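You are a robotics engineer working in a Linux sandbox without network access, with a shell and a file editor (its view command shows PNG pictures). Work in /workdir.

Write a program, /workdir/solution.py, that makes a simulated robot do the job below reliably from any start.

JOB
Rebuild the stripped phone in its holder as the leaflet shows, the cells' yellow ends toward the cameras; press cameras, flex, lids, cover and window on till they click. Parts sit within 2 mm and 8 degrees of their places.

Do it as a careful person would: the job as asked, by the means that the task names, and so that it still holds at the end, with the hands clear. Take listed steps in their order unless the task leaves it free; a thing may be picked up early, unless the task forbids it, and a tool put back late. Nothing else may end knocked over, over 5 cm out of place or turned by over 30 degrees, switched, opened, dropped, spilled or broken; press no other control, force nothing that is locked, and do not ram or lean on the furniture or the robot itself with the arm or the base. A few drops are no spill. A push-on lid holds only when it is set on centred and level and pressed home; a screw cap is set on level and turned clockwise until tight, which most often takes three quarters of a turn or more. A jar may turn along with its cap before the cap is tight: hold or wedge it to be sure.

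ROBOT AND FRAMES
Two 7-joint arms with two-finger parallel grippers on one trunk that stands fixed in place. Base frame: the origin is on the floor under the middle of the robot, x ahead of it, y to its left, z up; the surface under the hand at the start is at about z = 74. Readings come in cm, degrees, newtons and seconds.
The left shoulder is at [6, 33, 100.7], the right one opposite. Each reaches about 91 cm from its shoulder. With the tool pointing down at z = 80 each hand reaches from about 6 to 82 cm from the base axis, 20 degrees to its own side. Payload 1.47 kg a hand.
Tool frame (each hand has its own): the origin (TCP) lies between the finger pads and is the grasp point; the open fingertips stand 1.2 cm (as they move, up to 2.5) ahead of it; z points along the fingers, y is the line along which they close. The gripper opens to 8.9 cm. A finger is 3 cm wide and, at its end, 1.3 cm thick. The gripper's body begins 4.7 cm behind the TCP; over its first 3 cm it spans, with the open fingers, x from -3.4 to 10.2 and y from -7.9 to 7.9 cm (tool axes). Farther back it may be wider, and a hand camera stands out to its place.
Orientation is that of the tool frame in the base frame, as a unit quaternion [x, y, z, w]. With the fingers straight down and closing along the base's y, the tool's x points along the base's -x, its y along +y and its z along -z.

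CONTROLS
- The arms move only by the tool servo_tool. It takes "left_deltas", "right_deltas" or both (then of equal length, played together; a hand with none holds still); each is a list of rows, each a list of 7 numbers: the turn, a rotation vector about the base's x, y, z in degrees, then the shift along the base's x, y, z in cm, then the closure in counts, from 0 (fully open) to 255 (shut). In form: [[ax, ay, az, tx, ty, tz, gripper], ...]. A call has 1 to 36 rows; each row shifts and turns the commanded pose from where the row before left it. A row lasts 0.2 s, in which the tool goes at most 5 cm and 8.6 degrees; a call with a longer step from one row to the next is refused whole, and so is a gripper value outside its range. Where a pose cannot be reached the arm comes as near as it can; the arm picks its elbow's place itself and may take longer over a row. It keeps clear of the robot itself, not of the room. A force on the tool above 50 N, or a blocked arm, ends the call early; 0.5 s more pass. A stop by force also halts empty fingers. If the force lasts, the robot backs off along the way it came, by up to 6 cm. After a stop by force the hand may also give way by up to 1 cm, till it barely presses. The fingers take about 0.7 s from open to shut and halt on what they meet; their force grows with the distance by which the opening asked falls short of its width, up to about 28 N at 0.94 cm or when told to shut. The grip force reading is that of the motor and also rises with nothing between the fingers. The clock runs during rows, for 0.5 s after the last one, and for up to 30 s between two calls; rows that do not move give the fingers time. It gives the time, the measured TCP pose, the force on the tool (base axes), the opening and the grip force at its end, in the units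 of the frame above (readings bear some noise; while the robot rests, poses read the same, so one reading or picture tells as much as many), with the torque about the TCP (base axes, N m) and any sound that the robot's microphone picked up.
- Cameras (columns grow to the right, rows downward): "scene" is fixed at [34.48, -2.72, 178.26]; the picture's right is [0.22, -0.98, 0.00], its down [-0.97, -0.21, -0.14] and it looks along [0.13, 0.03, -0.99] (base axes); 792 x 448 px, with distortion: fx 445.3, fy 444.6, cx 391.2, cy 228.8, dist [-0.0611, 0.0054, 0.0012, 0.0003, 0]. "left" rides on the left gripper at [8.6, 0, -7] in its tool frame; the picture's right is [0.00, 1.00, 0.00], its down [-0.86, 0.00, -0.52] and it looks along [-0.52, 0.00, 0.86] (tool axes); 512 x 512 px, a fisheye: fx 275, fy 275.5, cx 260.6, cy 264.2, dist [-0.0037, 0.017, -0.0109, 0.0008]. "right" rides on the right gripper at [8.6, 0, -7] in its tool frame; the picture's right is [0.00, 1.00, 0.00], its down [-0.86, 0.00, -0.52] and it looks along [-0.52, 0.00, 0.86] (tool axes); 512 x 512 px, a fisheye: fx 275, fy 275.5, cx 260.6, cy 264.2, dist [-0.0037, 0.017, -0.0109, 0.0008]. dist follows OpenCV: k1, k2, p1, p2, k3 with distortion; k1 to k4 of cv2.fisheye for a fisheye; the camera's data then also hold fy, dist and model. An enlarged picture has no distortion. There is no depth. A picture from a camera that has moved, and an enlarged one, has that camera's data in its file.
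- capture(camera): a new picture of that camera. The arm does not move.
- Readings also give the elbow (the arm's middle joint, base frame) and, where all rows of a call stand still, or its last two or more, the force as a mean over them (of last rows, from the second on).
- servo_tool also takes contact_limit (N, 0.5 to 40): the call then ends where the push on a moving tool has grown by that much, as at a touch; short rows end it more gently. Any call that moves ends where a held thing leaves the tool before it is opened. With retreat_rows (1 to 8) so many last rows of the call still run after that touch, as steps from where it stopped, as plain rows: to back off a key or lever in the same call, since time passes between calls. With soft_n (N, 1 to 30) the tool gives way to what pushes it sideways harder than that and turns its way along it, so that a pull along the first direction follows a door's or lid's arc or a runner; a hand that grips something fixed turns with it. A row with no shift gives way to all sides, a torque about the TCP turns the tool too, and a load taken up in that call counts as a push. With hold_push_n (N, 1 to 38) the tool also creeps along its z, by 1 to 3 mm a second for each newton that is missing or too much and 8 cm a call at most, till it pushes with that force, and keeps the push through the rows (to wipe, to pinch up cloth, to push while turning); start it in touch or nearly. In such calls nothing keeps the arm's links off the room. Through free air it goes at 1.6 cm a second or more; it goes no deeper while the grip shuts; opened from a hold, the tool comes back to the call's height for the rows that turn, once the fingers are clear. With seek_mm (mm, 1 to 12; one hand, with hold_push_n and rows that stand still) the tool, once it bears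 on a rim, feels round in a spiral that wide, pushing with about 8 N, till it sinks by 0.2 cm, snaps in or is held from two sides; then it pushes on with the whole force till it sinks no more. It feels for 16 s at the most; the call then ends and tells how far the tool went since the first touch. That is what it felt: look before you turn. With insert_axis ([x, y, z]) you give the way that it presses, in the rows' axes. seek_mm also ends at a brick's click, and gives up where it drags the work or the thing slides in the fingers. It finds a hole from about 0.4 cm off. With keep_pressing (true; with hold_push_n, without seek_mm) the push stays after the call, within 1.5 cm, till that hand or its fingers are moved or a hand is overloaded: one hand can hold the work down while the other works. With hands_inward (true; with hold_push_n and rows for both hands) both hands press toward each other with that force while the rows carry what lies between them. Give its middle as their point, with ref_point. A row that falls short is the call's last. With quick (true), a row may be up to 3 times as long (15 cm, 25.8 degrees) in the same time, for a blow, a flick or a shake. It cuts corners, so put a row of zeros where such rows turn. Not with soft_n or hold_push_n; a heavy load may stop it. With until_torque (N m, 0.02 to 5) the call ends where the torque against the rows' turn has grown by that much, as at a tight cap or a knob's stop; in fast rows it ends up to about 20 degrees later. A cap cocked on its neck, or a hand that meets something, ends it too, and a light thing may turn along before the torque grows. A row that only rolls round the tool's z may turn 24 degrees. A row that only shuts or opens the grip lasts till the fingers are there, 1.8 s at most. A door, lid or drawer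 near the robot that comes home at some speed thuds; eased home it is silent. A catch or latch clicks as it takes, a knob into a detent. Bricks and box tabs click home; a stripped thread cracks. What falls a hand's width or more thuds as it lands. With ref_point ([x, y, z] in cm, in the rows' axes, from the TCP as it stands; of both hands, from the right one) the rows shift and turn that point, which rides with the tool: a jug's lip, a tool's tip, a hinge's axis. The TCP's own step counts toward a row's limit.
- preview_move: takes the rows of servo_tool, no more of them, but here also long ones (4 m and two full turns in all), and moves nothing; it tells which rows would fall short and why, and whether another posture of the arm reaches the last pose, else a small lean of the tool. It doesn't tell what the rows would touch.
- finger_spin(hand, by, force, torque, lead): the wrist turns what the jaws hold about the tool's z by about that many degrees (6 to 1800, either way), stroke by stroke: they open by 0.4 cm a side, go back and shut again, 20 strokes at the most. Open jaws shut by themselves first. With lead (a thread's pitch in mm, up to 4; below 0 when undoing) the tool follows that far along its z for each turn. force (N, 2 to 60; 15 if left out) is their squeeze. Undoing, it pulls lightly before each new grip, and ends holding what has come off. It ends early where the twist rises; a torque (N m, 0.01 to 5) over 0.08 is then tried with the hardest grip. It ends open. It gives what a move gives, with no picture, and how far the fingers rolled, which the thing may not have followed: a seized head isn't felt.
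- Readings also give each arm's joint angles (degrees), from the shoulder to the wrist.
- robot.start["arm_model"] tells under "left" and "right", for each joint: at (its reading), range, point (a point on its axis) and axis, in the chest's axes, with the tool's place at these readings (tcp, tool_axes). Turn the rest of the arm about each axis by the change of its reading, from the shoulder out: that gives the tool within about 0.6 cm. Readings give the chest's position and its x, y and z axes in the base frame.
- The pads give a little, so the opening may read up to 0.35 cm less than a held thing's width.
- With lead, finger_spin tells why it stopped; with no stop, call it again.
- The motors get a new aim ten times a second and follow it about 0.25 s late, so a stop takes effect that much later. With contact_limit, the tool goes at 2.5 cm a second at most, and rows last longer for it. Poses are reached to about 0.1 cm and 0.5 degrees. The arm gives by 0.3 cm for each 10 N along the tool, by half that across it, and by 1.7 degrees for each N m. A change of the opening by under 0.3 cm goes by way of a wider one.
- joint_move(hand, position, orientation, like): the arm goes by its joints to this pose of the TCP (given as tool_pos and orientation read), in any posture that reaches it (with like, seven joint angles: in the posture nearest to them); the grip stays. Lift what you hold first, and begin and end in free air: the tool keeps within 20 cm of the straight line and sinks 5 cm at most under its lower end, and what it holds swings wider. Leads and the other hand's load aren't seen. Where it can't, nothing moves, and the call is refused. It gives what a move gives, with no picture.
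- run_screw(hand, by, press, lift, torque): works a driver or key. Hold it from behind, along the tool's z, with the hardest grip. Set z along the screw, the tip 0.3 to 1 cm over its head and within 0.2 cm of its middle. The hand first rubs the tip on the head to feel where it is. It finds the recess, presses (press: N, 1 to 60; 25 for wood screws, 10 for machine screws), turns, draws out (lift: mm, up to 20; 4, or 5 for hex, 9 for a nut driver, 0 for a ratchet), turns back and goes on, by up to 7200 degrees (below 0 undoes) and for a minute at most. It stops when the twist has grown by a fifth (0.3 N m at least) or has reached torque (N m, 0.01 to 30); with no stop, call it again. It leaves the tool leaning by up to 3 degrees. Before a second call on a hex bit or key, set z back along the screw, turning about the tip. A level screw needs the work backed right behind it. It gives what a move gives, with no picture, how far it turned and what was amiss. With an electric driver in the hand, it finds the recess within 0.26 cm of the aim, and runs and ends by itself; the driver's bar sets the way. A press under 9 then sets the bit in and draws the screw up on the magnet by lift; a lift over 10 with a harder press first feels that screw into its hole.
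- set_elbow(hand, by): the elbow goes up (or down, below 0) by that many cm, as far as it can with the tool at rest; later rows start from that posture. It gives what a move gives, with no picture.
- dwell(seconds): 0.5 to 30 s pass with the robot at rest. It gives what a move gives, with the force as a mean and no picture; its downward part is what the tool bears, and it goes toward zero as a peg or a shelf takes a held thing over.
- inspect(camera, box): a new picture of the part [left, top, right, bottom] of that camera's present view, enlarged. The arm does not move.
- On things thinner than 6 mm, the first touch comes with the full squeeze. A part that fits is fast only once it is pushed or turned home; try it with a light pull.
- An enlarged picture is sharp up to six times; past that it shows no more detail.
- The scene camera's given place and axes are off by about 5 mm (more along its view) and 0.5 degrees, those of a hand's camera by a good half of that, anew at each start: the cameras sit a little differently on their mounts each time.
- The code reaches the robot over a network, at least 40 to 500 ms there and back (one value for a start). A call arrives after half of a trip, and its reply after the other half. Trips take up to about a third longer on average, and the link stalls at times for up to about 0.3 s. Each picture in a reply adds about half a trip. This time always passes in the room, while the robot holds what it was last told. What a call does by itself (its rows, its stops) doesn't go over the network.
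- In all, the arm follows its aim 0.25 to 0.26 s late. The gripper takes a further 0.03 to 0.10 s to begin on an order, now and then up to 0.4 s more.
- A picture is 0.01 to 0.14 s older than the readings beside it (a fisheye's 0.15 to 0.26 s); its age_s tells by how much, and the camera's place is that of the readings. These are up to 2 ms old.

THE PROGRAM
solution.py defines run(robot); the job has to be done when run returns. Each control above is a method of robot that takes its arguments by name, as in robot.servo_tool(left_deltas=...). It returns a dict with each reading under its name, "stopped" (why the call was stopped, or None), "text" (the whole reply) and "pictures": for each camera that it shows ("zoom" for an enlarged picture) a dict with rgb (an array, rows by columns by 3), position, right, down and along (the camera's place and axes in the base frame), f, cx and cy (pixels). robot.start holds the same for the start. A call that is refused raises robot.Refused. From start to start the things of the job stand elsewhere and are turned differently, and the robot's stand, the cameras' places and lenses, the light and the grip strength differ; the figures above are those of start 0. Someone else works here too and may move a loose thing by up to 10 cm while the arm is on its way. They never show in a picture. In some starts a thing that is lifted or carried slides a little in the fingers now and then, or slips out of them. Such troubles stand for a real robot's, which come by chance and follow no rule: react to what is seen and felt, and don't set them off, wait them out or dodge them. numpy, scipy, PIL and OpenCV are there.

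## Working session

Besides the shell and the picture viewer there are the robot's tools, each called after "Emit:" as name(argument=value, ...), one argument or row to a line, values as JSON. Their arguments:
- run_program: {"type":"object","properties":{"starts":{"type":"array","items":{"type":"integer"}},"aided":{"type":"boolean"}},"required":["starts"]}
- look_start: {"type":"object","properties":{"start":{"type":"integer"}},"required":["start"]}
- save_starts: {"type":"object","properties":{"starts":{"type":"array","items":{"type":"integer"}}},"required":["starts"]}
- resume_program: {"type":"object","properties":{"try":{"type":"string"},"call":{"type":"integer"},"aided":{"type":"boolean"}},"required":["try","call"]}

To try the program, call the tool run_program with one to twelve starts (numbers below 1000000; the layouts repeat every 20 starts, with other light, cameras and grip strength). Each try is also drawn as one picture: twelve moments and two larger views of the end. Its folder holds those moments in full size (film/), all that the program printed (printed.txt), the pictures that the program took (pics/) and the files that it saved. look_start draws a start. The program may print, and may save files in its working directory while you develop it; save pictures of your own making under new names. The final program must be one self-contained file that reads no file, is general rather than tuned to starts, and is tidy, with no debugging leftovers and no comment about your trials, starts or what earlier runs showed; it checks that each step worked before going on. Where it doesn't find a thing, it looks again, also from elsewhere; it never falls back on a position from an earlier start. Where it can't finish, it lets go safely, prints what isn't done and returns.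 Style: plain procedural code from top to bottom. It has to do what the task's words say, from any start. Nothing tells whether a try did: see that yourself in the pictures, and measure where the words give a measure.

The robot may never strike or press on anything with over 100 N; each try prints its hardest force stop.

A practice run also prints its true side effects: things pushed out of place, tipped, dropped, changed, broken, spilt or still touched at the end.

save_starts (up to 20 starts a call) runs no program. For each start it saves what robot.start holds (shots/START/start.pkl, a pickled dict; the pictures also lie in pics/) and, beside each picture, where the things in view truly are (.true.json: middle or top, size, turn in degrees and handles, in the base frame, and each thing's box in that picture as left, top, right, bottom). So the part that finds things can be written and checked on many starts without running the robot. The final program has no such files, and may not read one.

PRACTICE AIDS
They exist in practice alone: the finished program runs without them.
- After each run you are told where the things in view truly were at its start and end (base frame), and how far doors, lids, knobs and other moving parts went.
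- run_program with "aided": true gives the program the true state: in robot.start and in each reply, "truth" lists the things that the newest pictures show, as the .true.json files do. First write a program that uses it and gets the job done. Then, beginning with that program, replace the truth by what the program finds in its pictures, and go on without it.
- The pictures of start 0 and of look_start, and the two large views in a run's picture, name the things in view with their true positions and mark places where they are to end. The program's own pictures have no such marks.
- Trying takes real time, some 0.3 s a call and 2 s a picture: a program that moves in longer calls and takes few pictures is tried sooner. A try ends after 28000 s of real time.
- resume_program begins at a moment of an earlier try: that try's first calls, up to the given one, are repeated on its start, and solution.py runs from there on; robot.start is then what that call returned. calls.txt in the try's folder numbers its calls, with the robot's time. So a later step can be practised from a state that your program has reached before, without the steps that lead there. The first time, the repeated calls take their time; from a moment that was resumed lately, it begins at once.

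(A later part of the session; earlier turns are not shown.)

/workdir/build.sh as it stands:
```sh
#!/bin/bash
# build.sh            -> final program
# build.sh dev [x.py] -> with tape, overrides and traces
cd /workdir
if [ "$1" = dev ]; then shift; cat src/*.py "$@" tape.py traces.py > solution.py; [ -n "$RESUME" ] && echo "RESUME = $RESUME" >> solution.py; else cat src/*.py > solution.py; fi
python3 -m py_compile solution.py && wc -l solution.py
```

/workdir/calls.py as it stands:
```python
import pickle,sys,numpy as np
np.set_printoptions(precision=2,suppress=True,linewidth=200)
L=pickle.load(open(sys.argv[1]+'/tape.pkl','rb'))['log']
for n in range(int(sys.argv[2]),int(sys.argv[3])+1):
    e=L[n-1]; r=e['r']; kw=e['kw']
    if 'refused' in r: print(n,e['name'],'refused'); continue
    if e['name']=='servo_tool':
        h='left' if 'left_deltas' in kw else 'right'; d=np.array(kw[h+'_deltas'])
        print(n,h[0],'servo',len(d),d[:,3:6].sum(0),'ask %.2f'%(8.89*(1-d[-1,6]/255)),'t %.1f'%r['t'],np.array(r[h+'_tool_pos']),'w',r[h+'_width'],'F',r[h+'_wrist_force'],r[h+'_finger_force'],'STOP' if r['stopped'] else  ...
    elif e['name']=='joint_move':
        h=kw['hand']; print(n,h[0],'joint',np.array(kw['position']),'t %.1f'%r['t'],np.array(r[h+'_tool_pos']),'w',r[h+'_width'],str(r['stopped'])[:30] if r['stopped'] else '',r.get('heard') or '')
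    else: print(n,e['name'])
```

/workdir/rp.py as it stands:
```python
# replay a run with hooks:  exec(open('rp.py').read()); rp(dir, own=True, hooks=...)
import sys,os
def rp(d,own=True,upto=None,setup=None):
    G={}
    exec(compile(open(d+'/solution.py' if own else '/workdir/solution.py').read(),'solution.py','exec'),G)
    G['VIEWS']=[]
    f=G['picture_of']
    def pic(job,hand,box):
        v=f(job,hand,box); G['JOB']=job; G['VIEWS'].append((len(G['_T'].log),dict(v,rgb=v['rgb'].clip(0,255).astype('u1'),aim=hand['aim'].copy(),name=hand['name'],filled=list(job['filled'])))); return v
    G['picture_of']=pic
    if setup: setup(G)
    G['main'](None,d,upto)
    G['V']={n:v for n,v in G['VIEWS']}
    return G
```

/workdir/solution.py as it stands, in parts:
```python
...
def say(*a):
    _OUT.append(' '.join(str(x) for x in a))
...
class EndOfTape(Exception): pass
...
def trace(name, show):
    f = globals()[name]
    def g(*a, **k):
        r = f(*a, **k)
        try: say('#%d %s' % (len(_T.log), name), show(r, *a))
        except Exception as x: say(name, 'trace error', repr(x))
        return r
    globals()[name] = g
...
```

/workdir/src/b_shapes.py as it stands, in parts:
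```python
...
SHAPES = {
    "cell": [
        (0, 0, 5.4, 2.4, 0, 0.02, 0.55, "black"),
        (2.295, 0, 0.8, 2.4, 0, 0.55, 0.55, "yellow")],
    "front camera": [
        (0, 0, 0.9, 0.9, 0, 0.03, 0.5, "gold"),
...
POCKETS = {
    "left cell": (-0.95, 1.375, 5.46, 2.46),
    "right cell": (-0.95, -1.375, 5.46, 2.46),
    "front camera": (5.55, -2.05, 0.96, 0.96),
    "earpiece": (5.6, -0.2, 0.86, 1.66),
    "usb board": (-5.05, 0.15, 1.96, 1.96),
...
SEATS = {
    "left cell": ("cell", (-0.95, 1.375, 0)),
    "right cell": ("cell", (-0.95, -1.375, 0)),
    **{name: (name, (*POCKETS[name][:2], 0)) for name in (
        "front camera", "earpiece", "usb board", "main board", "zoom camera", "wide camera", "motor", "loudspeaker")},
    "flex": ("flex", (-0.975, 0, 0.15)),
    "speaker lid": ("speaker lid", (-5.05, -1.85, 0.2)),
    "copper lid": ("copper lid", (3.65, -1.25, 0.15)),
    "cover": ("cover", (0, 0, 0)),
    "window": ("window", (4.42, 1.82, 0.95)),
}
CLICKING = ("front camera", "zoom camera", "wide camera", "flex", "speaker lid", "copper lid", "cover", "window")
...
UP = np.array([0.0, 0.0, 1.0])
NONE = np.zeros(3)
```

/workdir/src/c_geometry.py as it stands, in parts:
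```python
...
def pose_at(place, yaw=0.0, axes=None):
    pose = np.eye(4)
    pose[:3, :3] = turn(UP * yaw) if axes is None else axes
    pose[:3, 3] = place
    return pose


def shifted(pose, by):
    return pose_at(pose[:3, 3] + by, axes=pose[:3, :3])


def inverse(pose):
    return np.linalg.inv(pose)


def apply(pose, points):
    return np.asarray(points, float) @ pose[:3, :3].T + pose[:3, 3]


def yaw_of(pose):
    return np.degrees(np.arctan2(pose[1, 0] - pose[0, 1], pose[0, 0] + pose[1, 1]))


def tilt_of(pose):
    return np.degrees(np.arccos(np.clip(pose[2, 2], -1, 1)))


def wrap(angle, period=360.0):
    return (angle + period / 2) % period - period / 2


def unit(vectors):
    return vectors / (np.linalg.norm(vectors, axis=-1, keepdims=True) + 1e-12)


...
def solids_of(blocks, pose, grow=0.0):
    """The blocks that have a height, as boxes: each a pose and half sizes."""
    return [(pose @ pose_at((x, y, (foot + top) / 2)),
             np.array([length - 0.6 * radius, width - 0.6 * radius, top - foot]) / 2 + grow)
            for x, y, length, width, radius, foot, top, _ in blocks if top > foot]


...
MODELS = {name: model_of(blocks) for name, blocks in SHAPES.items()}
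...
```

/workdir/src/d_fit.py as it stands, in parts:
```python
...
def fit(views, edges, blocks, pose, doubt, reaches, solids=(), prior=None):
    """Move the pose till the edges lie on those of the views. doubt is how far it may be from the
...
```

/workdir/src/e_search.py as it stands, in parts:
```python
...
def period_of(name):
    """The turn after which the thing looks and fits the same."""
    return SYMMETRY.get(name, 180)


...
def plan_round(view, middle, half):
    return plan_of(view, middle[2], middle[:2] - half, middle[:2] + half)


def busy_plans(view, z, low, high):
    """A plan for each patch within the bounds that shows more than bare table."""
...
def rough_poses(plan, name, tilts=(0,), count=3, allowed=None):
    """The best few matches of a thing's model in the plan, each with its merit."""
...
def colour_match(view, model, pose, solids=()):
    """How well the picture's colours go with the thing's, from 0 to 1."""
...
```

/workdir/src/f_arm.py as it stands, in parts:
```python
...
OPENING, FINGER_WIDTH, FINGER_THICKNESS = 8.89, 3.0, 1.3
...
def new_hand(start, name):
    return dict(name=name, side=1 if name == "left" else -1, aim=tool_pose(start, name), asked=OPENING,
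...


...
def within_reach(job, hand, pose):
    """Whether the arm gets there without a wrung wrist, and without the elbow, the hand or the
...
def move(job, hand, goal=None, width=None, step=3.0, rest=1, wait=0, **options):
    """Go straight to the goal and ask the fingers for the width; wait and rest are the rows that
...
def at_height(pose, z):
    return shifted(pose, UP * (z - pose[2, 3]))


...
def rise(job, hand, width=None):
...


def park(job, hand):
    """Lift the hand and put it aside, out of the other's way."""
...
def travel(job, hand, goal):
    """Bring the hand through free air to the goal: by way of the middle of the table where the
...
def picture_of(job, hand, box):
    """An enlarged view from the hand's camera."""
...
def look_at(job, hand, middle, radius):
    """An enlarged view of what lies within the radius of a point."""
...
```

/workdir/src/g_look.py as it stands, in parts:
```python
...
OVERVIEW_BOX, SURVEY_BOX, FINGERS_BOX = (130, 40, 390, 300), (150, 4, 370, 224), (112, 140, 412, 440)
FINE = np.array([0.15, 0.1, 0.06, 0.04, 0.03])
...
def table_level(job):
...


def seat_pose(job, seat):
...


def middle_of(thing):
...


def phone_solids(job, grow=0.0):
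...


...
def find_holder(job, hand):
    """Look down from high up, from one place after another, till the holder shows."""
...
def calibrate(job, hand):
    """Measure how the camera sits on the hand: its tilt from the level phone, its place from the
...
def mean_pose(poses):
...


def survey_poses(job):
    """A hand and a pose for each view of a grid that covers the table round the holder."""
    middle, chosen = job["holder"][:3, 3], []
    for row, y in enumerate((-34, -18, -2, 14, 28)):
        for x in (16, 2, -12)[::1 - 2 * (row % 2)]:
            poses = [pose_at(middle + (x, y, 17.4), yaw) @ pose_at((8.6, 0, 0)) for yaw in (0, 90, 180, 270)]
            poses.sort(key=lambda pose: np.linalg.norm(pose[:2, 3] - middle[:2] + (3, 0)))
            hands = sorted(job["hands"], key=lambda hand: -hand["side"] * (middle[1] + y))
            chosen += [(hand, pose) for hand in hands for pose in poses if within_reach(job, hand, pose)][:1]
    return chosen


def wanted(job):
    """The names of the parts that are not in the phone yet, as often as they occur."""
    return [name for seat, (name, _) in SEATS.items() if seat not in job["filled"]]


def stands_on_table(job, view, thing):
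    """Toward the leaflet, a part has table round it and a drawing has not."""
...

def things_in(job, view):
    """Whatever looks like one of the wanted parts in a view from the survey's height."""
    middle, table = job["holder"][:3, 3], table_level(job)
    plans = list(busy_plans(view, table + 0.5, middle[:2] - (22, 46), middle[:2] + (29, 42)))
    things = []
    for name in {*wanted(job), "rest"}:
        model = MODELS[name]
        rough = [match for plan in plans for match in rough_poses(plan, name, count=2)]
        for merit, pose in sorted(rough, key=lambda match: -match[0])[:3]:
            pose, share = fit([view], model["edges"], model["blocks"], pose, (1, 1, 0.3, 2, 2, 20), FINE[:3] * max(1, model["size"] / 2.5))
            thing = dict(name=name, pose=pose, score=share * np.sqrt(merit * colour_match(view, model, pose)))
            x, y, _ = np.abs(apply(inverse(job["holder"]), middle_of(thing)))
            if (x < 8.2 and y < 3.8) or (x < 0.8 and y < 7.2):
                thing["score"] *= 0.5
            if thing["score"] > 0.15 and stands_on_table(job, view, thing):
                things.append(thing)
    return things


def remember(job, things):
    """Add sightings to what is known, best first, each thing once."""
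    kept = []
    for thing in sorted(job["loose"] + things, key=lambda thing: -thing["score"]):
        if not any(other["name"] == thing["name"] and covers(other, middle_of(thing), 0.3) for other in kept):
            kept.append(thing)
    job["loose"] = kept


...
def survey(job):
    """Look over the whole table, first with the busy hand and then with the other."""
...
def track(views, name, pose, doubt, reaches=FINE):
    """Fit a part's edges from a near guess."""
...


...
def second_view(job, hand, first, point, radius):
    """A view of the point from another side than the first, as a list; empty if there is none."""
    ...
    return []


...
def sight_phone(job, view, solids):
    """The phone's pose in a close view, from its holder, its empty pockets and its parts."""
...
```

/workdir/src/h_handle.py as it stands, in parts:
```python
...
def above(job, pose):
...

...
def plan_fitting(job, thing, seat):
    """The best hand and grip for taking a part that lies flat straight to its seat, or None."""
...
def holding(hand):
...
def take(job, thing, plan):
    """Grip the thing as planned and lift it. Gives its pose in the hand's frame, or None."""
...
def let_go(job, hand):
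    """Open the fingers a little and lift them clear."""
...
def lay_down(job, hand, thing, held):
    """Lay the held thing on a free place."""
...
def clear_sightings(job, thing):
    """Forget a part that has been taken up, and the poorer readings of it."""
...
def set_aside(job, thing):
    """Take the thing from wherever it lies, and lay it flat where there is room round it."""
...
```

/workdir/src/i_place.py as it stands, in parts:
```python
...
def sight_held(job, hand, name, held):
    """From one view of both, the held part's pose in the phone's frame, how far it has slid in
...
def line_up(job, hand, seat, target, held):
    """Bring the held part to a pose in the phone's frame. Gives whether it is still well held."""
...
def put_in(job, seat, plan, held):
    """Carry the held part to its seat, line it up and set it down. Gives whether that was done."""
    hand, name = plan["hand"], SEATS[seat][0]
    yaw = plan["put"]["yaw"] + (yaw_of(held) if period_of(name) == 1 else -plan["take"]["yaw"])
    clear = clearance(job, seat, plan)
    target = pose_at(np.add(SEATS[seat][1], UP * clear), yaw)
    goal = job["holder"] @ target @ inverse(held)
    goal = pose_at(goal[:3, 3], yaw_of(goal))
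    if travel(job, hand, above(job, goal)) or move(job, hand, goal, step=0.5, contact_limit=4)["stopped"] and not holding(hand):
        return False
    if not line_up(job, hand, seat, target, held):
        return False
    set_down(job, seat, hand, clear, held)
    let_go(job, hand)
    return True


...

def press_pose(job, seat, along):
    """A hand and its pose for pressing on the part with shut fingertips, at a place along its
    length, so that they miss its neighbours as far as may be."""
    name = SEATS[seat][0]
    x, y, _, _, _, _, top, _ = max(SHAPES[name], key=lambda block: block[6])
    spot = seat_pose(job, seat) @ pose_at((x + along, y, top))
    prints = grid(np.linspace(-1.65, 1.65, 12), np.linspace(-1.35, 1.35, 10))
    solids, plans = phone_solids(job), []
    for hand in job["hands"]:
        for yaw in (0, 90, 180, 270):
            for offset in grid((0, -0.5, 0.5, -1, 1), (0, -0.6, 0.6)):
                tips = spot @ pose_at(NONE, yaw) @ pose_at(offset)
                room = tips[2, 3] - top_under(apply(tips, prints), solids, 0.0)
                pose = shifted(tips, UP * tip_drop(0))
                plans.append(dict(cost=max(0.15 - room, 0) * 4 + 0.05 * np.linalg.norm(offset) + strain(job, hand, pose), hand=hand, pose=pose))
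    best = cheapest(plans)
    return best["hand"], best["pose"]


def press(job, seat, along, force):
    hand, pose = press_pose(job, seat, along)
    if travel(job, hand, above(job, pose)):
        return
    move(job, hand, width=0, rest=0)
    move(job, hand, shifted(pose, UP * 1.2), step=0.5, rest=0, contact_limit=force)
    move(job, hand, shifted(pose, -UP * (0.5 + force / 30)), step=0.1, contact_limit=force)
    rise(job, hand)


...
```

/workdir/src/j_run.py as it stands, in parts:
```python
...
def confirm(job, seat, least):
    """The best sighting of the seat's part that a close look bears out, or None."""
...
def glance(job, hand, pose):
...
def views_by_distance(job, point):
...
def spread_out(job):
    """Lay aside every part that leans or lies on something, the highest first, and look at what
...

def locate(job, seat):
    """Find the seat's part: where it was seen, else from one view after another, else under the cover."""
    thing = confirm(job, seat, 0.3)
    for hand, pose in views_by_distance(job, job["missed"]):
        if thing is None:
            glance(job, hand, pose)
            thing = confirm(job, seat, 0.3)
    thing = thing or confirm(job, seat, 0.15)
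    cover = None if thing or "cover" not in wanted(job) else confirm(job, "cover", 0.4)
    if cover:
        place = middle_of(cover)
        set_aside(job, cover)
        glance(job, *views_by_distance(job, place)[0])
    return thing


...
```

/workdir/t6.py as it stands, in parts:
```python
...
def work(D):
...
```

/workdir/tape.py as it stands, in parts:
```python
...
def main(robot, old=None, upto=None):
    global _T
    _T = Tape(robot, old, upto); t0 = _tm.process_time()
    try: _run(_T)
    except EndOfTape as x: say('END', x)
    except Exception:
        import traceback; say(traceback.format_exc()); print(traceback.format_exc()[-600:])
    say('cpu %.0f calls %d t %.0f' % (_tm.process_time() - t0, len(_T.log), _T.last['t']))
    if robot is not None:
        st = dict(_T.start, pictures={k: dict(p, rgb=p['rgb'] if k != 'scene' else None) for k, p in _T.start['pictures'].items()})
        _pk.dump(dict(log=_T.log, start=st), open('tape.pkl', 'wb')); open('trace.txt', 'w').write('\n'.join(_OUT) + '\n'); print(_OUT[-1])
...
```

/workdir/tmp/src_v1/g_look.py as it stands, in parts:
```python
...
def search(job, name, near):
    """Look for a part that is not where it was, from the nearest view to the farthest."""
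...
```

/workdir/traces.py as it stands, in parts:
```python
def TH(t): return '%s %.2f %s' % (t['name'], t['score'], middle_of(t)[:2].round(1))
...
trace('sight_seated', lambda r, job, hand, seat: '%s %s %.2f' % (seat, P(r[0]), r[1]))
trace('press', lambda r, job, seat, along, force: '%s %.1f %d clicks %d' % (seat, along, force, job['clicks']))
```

View /workdir/tmp/m.png

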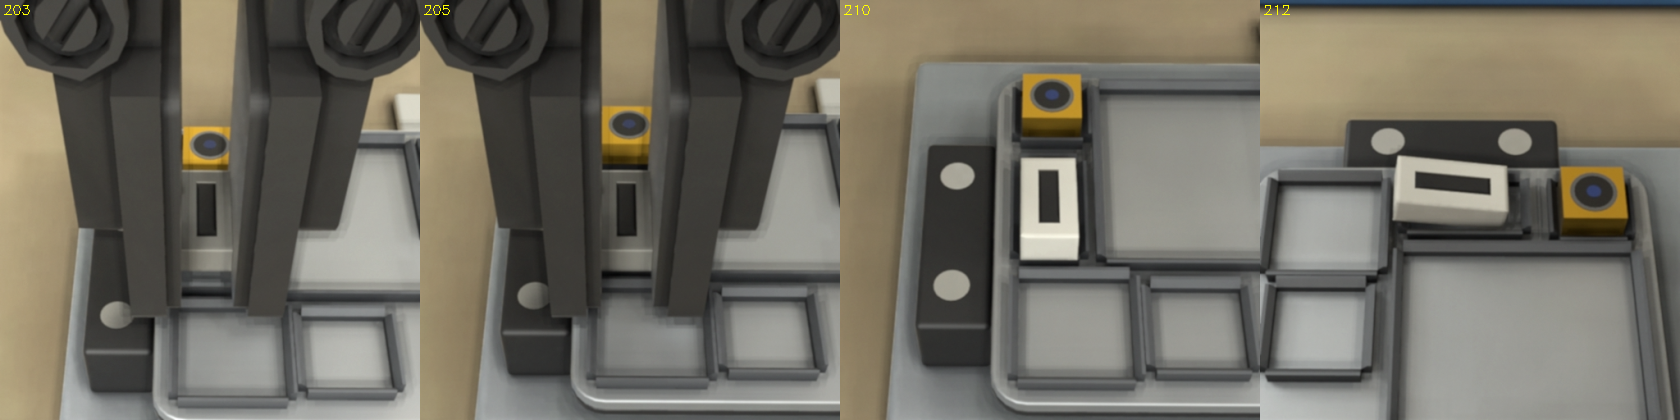

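```bash
cd /workdir; export OMP_NUM_THREADS=1; python3 - <<'E'
import re
s=open('src/i_place.py').read()
a=s.index("    if not line_up(job, hand, seat, target, held):"); b=s.index("def press_pose")
s=s[:a]+'''    for attempt in range(4):
        if not line_up(job, hand, seat, target, held):
            return False
        start = hand["aim"]
        move(job, hand, shifted(start, -UP * (clear + 0.3)), step=0.08, contact_limit=3)
        seen, _, _ = sight_held(job, hand, name, held)
        sunk = seen[2, 3] - SEATS[seat][1][2] < 0.05
        if sunk or attempt == 3 or np.abs((seen - target)[:2, 3]).max() < 0.085 + 0.01 * attempt:
            break
        move(job, hand, shifted(start, job["holder"][:3, :3] @ (target - seen)[:3, 3] * (0.5, 0.5, 0)))
    let_go(job, hand)
    return True


def sight_seated(job, hand, seat):
    """The part's pose in the frame of its seat, from a slanting view and a steep one, and how
    well they bear that out."""
    name, place = SEATS[seat][0], seat_pose(job, seat)
    model, others = MODELS[name], phone_solids(job, -0.02)
    rise(job, hand, OPENING)
    views = [look_at(job, hand, place[:3, 3], model["radius"] + 2.2)]
    views += second_view(job, hand, views[0], place[:3, 3], model["radius"] + 2.2)
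    for view in views:
        back = job["holder"] @ inverse(sight_phone(job, view, solids_of(model["blocks"], place, 0.25))[0])
        view["pose"] = back @ view["pose"]
    edges = model["edges"][model["edges"][:, 0, 2] > 0.3]
    starts = [place @ pose_at(UP * up, yaw) for up in (0, 0.3) for yaw in ((0, 180) if period_of(name) == 360 else (0,))]
    fits = [fit(views, edges, model["blocks"], start, (0.3, 0.3, 0.3, 5, 5, 5), (0.3, *FINE), others) for start in starts]
    pose, share = max(fits, key=lambda found: found[1] + 0.2 * colour_match(views[0], model, found[0], others))
    return inverse(place) @ pose, share


'''+s[b:]
a=s.index("def press(job")
s=s[:a]+'''def press(job, seat, along, force, drag=NONE):
    """Press on the part with the force; with a drag, slide it that far under the fingertips."""
    hand, pose = press_pose(job, seat, along)
    pose = shifted(pose, -drag)
    if travel(job, hand, above(job, pose)):
        return
    move(job, hand, width=0, rest=0)
    move(job, hand, shifted(pose, UP * 1.2), step=0.5, rest=0, contact_limit=force)
    move(job, hand, shifted(pose, -UP * (0.5 + force / 30)), step=0.1, contact_limit=force)
    if drag.any():
        move(job, hand, shifted(hand["aim"], drag + 0.15 * unit(drag)), step=0.04, wait=3, hold_push_n=force)
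    rise(job, hand)


def settle(job, seat, clicks):
    """Slide the part into its seat if it rides on a wall, and press it home where the job asks
    for that or it stands proud. Gives whether it sits."""
    name, presses = SEATS[seat][0], 0
    spots = (0, 0.4, -0.4) if MODELS[name]["radius"] > 3.5 else (0,)
    for _ in range(6):
        off, share = sight_seated(job, job["busy"], seat)
        miss, twist = np.hypot(*off[:2, 3]), abs(wrap(yaw_of(off), period_of(name)))
        if share < 0.5 or miss > 0.8 or twist > 15:
            return False
        level = off[2, 3] < 0.085 and tilt_of(off) < 4.5
        clicked = seat not in CLICKING or presses > (job["clicks"] == clicks)
        if miss < 0.12 and twist < 5 and level and clicked:
            return True
        if miss > 0.12:
            press(job, seat, 0, 4, job["holder"][:3, :3] @ off[:3, 3] * (-1, -1, 0))
        else:
            presses += 1
            for spot in spots:
                press(job, seat, spot * SHAPES[name][0][2], min(12 * presses, 25))
    return False
'''
open('src/i_place.py','w').write(s)
s=open('src/b_shapes.py').read()
s=s.replace('"flex": ("flex", (-0.975, 0, 0.15))','"flex": ("flex", (-0.975, 0, 0.15))').replace('(-5.05, -1.85, 0.2))','(-5.05, -1.85, 0.28))').replace('(3.65, -1.25, 0.15))','(3.65, -1.25, 0.18))').replace('(4.42, 1.82, 0.95))','(4.44, 1.81, 0.87))')
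s=s.replace('(*POCKETS[name][:2], 0)) for name in (','(*POCKETS[name][:2], 0.02)) for name in (').replace('(-0.95, 1.375, 0)),','(-0.95, 1.375, 0.02)),').replace('(-0.95, -1.375, 0)),','(-0.95, -1.375, 0.02)),')
open('src/b_shapes.py','w').write(s)
s=open('traces.py').read()
s=s.replace("lambda r, job, seat, along, force: '%s %.1f %d clicks %d' % (seat, along, force, job['clicks'])","lambda r, job, seat, along, force, drag=None: '%s %.1f %d drag %s clicks %d' % (seat, along, force, drag, job['clicks'])")
open('traces.py','w').write(s)
E
cat > exp4.py <<'E'
_settle = settle
def settle(job, seat, clicks):
    return _settle(job, seat, clicks)
E
./build.sh dev; cat runs/020_start8/calls.txt | sed -n 205,216p
```

```text
1639 solution.py
205 368.3 s inspect
206 370.3 s servo_tool
207 371.7 s servo_tool
208 372.9 s servo_tool
209 374.6 s servo_tool
210 375.1 s inspect
211 378.4 s joint_move
212 378.8 s inspect
213 383.9 s joint_move
214 385.7 s servo_tool
215 387.0 s servo_tool
216 391.3 s servo_tool
```

```bash
cd /workdir; export OMP_NUM_THREADS=1; cat > exp4.py <<'E'
_sh = sight_held
def sight_held(job, hand, name, held):
    r = _sh(job, hand, name, held)
    return (shifted(r[0], np.array([0, -0.1, 0])), *r[1:]) if len(_T.log) == 205 else r
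E
./build.sh dev exp4.py; python3 - <<'E'
exec(open('rp.py').read())
G=rp('runs/020_start8',own=False,upto=212)
print('\n'.join(G['_OUT'][-8:]))
E
```

```text
1643 solution.py
#185 lying_flat earpiece 0.79 [47.6  1.7] -> [47.49  1.71 74.07] y41.2 t0.0 0.97
#193 take earpiece right take 90 put 270 off -0.22 w 0.8 room 0.50/0.31 depth 0.45 gap 0.14 lean 0 slant 0 => [ 0.29  0.   -2.52] y-89.9 t0.3 w 0.80 depth 0.46
#197 sight_held [-0.   -0.11  0.36] y179.9 t0.3 slid 0.02 0.83
#199 sight_held [-0.   -0.11  0.37] y179.9 t0.2 slid 0.01 0.82
#201 sight_held [-0.06 -0.03  0.36] y179.9 t0.3 slid 0.01 0.83
#203 sight_held [0.03 0.04 0.49] y-179.5 t0.3 slid 0.01 0.83
END diverged at 204: servo_tool for inspect
cpu 15 calls 204 t 368
```

```bash
cd /workdir; export OMP_NUM_THREADS=1; sed -n 40,66p src/i_place.py; grep -n "diverged" tape.py
```

```text
def put_in(job, seat, plan, held):
    """Carry the held part to its seat, line it up and set it down. Gives whether that was done."""
    hand, name = plan["hand"], SEATS[seat][0]
    yaw = plan["put"]["yaw"] + (yaw_of(held) if period_of(name) == 1 else -plan["take"]["yaw"])
    clear = clearance(job, seat, plan)
    target = pose_at(np.add(SEATS[seat][1], UP * clear), yaw)
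    goal = job["holder"] @ target @ inverse(held)
    goal = pose_at(goal[:3, 3], yaw_of(goal))
    if travel(job, hand, above(job, goal)) or move(job, hand, goal, step=0.5, contact_limit=4)["stopped"] and not holding(hand):
        return False
    for attempt in range(4):
        if not line_up(job, hand, seat, target, held):
            return False
        start = hand["aim"]
        move(job, hand, shifted(start, -UP * (clear + 0.3)), step=0.08, contact_limit=3)
        seen, _, _ = sight_held(job, hand, name, held)
        sunk = seen[2, 3] - SEATS[seat][1][2] < 0.05
        if sunk or attempt == 3 or np.abs((seen - target)[:2, 3]).max() < 0.085 + 0.01 * attempt:
            break
        move(job, hand, shifted(start, job["holder"][:3, :3] @ (target - seen)[:3, 3] * (0.5, 0.5, 0)))
    let_go(job, hand)
    return True


def sight_seated(job, hand, seat):
25:                if e['name'] != name: raise EndOfTape('diverged at %d: %s for %s' % (n, name, e['name']))
```

```bash
cd /workdir; export OMP_NUM_THREADS=1; sed -i "s/except EndOfTape as x: say('END', x)/except EndOfTape as x:\n        import traceback; say('END', x, [f.name for f in traceback.extract_tb(x.__traceback__)][2:])/" tape.py; ./build.sh dev exp4.py; python3 - <<'E'
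exec(open('rp.py').read())
G=rp('runs/020_start8',own=False,upto=212)
print('\n'.join(G['_OUT'][-3:]))
E
grep -n "^def put_in\|^def set_down\|^def line_up" solution.py
```

```text
1644 solution.py
#203 sight_held [0.03 0.04 0.49] y-179.5 t0.3 slid 0.01 0.83
END diverged at 204: servo_tool for inspect ['install', 'put_in', 'let_go', 'move', 'call']
cpu 14 calls 204 t 368
1331:def line_up(job, hand, seat, target, held):
1349:def put_in(job, seat, plan, held):
```

```bash
cd /workdir; export OMP_NUM_THREADS=1; python3 - <<'E'
old=open('runs/020_start8/solution.py').read()
s=open('src/i_place.py').read()
new=s[s.index("def press(job"):]
add='''
_settle0, _press0 = settle, press
'''+new+'''
trace('press', lambda r, job, seat, along, force, drag=None: '%s %.1f %d drag %s clicks %d' % (seat, along, force, drag, job['clicks']))
_settle1 = settle
def settle(job, seat, clicks):
    if seat != 'earpiece': return _settle0(job, seat, clicks)
    say(_settle1(job, seat, clicks)); raise EndOfTape('done')
RESUME=('/workdir/runs/020_start8',212)
'''
open('solution.py','w').write(old+add)
E
```

```text
(no output)
```

Emit:
resume_program(
  try="020_start8",
  call=212,
)

```text
start 8: the program ran to its end; ended at 427 s after 20 calls; force stops 0; side effects: none; picture: runs/021_start8/film.png
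truly, at the start (base frame, cm): battery cell middle [26.3, 3.1, 74.3], turned 31.0 degrees; battery cell middle [45.6, 18.9, 74.3], turned 95.0 degrees; earpiece middle [56.9, 7.6, 74.3], turned -21.0 degrees; main board middle [43.2, 10.9, 74.3], turned 50.0 degrees; usb board middle [28.3, 17.7, 74.3], turned 99.0 degrees; loudspeaker middle [61.5, -0.2, 74.3], turned -93.0 degrees; vibration motor middle [28.0, -13.8, 74.3], turned -98.0 degrees; front camera middle [26.3, 25.3, 74.3], turned 8.0 degrees; wide camera middle [35.3, 4.8, 74.4], turned -17.0 degrees; zoom camera middle [40.3, 3.9, 74.4], turned 83.0 degrees; flex bridge middle [28.5, -30.7, 74.3], turned 123.0 degrees; copper shield lid middle [25.7, -4.1, 74.2], turned -13.0 degrees; speaker lid middle [57.2, -19.7, 74.2], turned -80.0 degrees; teal back cover middle [41.1, -24.9, 74.5], turned -50.0 degrees; camera window middle [34.4, 16.1, 74.2], turned 169.0 degrees; parts rest middle [53.5, -5.0, 74.5], turned -90.0 degrees
truly, at the end (base frame, cm): battery cell middle [37.6, -3.6, 76.9], turned -90.0 degrees; battery cell middle [37.5, -6.5, 77.0], turned -90.0 degrees; earpiece middle [44.1, -5.2, 76.9], turned 90.0 degrees; main board middle [43.2, 10.9, 74.3], turned 50.0 degrees; usb board middle [28.3, 17.7, 74.3], turned 99.0 degrees; loudspeaker middle [61.5, -0.2, 74.3], turned -93.0 degrees; vibration motor middle [28.0, -13.8, 74.3], turned -98.0 degrees; front camera middle [44.1, -7.0, 76.9], turned -180.0 degrees; wide camera middle [35.3, 4.8, 74.4], turned -17.0 degrees; zoom camera middle [40.3, 3.9, 74.4], turned 83.0 degrees; flex bridge middle [28.5, -30.7, 74.3], turned 123.0 degrees; copper shield lid middle [25.7, -4.1, 74.2], turned -13.0 degrees; speaker lid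 middle [57.2, -19.7, 74.2], turned -80.0 degrees; teal back cover middle [41.1, -24.9, 74.5], turned -50.0 degrees; camera window middle [34.4, 16.1, 74.2], turned 169.0 degrees; parts rest middle [53.5, -5.0, 74.5], turned -90.0 degrees
cpu 13 calls 232 t 426
```

```bash
cd /workdir; tail -8 runs/021_start8/trace.txt | cut -c1-200; python3 calls.py runs/021_start8 213 222
```

```text
#212 sight_seated earpiece [0.03 0.25 0.15] y-0.1 t8.1 0.93
#218 press earpiece 0.0 4 drag [-0.03 -0.25  0.  ] clicks 1
#222 sight_seated earpiece [ 0.02 -0.34  0.14] y2.1 t9.4 0.95
#228 press earpiece 0.0 4 drag [-0.02  0.34  0.  ] clicks 1
#232 sight_seated earpiece [-0.05  0.03  0.04] y0.1 t1.9 0.96
True
END done
cpu 13 calls 232 t 426
213 r joint [44.13 -5.05 81.62] t 387.7 [44.25 -4.99 81.62] w 8.87  
214 r servo 1 [0. 0. 0.] ask 0.00 t 389.6 [44.24 -4.99 81.61] w 0.0 F [0.3, -0.2, -0.2] 23.0  
215 r servo 2 [ 0.    0.   -0.87] ask 0.00 t 390.9 [44.05 -5.02 80.78] w 0.0 F [-1.2, -0.3, 0.7] 22.6  
216 r servo 20 [ 0.    0.   -1.83] ask 0.00 t 394.7 [44.14 -4.94 79.65] w 0.0 F [-0.1, 1.0, 1.0] 22.8 STOP 
217 r servo 14 [-0.04 -0.4   0.  ] ask 0.00 t 398.5 [44.23 -5.09 79.76] w 0.0 F [-1.5, 2.3, 4.6] 22.9  
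218 r servo 1 [0.   0.   1.97] ask 0.00 t 399.7 [44.13 -5.52 81.54] w 0.0 F [-0.9, -0.4, 0.1] 22.6  
219 r servo 1 [0. 0. 0.] ask 8.89 t 401.4 [44.14 -5.49 81.55] w 8.91 F [0.0, -0.1, -0.1] 0.1  
220 inspect
221 r joint [44.11 -5.29 81.62] t 405.1 [44.04 -5.28 81.55] w 8.91  
222 inspect
```

```bash
cd /workdir; export OMP_NUM_THREADS=1; python3 - <<'E'
s=open('src/i_place.py').read()
s=s.replace('''        move(job, hand, shifted(hand["aim"], drag + 0.15 * unit(drag)), step=0.04, wait=3, hold_push_n=force)
''','''        move(job, hand, shifted(hand["aim"], drag + 0.05 * unit(drag)), step=0.04, wait=3, rest=3, hold_push_n=force)
        move(job, hand, shifted(hand["aim"], UP * 0.5), step=0.05, rest=0)
''').replace('press(job, seat, 0, 4, job','press(job, seat, 0, 3, job')
s+='\n\n'
open('src/i_place.py','w').write(s.rstrip()+'\n')

s=open('src/g_look.py').read()
a=s.index("def survey_poses"); b=s.index("def wanted")
s=s[:a]+'''def overhead(job, point):
    """A hand and its pose, as a list, from which its camera looks straight down on the point."""
    middle = job["holder"][:3, 3]
    poses = [pose_at(np.r_[point[:2], middle[2] + 17.4], yaw) @ pose_at((8.6, 0, 0)) for yaw in (0, 90, 180, 270)]
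    poses.sort(key=lambda pose: np.linalg.norm(pose[:2, 3] - middle[:2] + (3, 0)))
    hands = sorted(job["hands"], key=lambda hand: -hand["side"] * point[1])
    return [(hand, pose) for hand in hands for pose in poses if within_reach(job, hand, pose)][:1]


def survey_poses(job):
    """A hand and a pose for each view of a grid that covers the table round the holder."""
    places = [(x, y, 0) for row, y in enumerate((-34, -18, -2, 14, 28)) for x in (16, 2, -12)[::1 - 2 * (row % 2)]]
    return [choice for place in places for choice in overhead(job, job["holder"][:3, 3] + place)]


'''+s[b:]
a=s.index("def things_in"); b=s.index("def remember")
s=s[:a]+'''def sightings(view, plans, name, tilts, doubt):
    """The few things in the plans that look most like the part."""
    model = MODELS[name]
    rough = [match for plan in plans for match in rough_poses(plan, name, tilts, count=3 if len(plans) == 1 else 2)]
    for merit, pose in sorted(rough, key=lambda match: -match[0])[:3]:
        pose, share = track([view], name, pose, doubt, FINE[:3] * max(1, model["size"] / 2.5))
        yield dict(name=name, pose=pose, score=share * np.sqrt(merit * colour_match(view, model, pose)))


def things_in(job, view):
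    """Whatever looks like one of the wanted parts on the table, in a view from overhead."""
    middle = job["holder"][:3, 3]
    plans = list(busy_plans(view, table_level(job) + 0.5, middle[:2] - (22, 46), middle[:2] + (29, 42)))
    things = [thing for name in {*wanted(job), "rest"} for thing in sightings(view, plans, name, (0,), (1, 1, 0.3, 2, 2, 20))]
    for thing in things:
        x, y, _ = np.abs(apply(inverse(job["holder"]), middle_of(thing)))
        if (x < 8.2 and y < 3.8) or (x < 0.8 and y < 7.2):
            thing["score"] *= 0.5
    return [thing for thing in things if thing["score"] > 0.15 and stands_on_table(job, view, thing) and not is_fitted(job, thing)]


def things_on_phone(job, view, name):
    """Whatever looks like the part on the phone or its holder, in a view from overhead."""
    plan = plan_round(view, job["holder"][:3, 3] + UP * (MODELS[name]["height"] + 0.2), np.array([10.0, 7.0]))
    things = sightings(view, [plan], name, (0, 18), (1, 1, 0.7, 8, 8, 20))
    return [thing for thing in things if thing["score"] > 0.15 and not is_fitted(job, thing)]


def is_fitted(job, thing):
    """Whether the sighting is of a part that already sits in the phone."""
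    return any(SEATS[seat][0] == thing["name"] and np.linalg.norm((seat_pose(job, seat) - thing["pose"])[:2, 3]) < 1.2
               and abs(wrap(yaw_of(thing["pose"]) - yaw_of(job["holder"]), 180)) < 10 for seat in job["filled"])


'''+s[b:]
open('src/g_look.py','w').write(s)

s=open('src/j_run.py').read()
a=s.index("def locate")
s=s[:a]+'''def search_phone(job, name):
    for hand, pose in overhead(job, job["holder"][:3, 3]):
        if not travel(job, hand, pose):
            remember(job, things_on_phone(job, picture_of(job, hand, SURVEY_BOX), name))


def locate(job, seat):
    """Find the seat's part: where it was seen, else from one view after another, else under the cover."""
    thing = confirm(job, seat, 0.3)
    if thing is None:
        search_phone(job, SEATS[seat][0])
        thing = confirm(job, seat, 0.4)
    for hand, pose in views_by_distance(job, job["missed"]):
        if thing is None:
            glance(job, hand, pose)
            thing = confirm(job, seat, 0.3)
    thing = thing or confirm(job, seat, 0.15)
    cover = None if thing or "cover" not in wanted(job) else confirm(job, "cover", 0.4)
    if cover:
        place = middle_of(cover)
        set_aside(job, cover)
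        glance(job, *views_by_distance(job, place)[0])
        thing = confirm(job, seat, 0.15)
    return thing


def install(job, seat):
    """Fetch the seat's part and fit it. Gives whether it sits."""
    searches = 0
    for _ in range(8):
        thing = locate(job, seat)
        searches += thing is None
        if searches == 2:
            break
        if thing is None:
            continue
        plan = plan_fitting(job, thing, seat) if thing["flat"] else None
        if plan is None:
            set_aside(job, thing)
            continue
        hand, clicks = plan["hand"], job["clicks"]
        held = take(job, thing, plan)
        if held is None:
            let_go(job, hand)
            continue
        clear_sightings(job, thing)
        if put_in(job, seat, plan, held):
            if settle(job, seat, clicks):
                return True
        elif holding(hand):
            lay_down(job, hand, thing, held)
        job["missed"] = hand["aim"][:3, 3]
    return False


def prepare(job):
    """Find the holder, measure both cameras on it, and look over the table."""
    right, left = job["hands"]
    park(job, left)
    job["holder"] = find_holder(job, right)
    seen = calibrate(job, right)
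    park(job, right)
    find_holder(job, left)
    holder = mean_pose(seen + calibrate(job, left))
    job.update(holder=pose_at(holder[:3, 3], yaw_of(holder)), missed=holder[:3, 3])
    survey(job)


def withdraw(job):
    """Set down whatever the busy hand still holds, and take the hand away from the work."""
    hand = job["busy"]
    if hand is None or job["holder"] is None:
        return
    if holding(hand):
        move(job, hand, at_height(hand["aim"], table_level(job) + 1.5), step=0.3, contact_limit=3)
        let_go(job, hand)
    park(job, hand)


def run(robot):
    hands = [new_hand(robot.start, name) for name in ("right", "left")]
    job = dict(robot=robot, hands=hands, busy=None, holder=None, filled=[], loose=[], clicks=0)
    try:
        prepare(job)
        spread_out(job)
        for seat in SEATS:
            if not install(job, seat):
                raise RuntimeError(f"the {seat} could not be fitted")
            job["filled"].append(seat)
    except (RuntimeError, robot.Refused) as trouble:
        print(f"Stopped: {trouble}. Not done:", ", ".join(seat for seat in SEATS if seat not in job["filled"]))
    withdraw(job)
'''
open('src/j_run.py','w').write(s)
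s=open('traces.py').read()
s+='''trace('settle', lambda r, job, seat, clicks: 'SETTLED %s %s' % (seat, r))
trace('things_on_phone', lambda r, job, view, name: '; '.join(TH(t) for t in r))
'''
open('traces.py','w').write(s)
E
./build.sh dev
cat > summ.py <<'E'
import sys,glob,re
for d in sorted(glob.glob('runs/%s_start*'%sys.argv[1]),key=lambda d:int(d.split('start')[1])):
    try: T=open(d+'/trace.txt').read().split('\n')
    except Exception: print(d,'no trace'); continue
    ok=sum('SETTLED' in l and 'True' in l for l in T)
    ev=[]
    for l in T:
        n=l.split()[0] if l.strip() else ''
        if 'SETTLED' in l and 'False' in l: ev.append(n+' UNSETTLED '+' '.join(l.split()[3:-1]))
        elif 'left the tool' in l: ev.append(n+' slip')
        elif ' take ' in l and '=> None' in l: ev.append(n+' takefail '+l.split()[2])
        elif 'lay_down' in l: ev.append(n+' aside '+l.split()[2])
        elif re.search(r'drag \[',l): ev.append(n+' drag '+l.split()[2])
        elif 'REFUSED' in l: ev.append('refused')
        elif 'leant' in l or 'hardest' in l or 'above' in l or 'blocked' in l: ev.append(l.strip()[:110])
        elif 'Traceback' in l: ev.append('TRACEBACK')
        elif 'things_on_phone' in l: ev.append(n+' search')
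        elif 'roll_over' in l or 'shove' in l: ev.append(' '.join(l.split()[:4]))
    print(d[5:],'ok',ok,T[-2],'|',open(d+'/printed.txt').read()[:90].replace('\n',' ') if ok<15 else '','; '.join(ev)[:700])
E
```

```text
1694 solution.py
```

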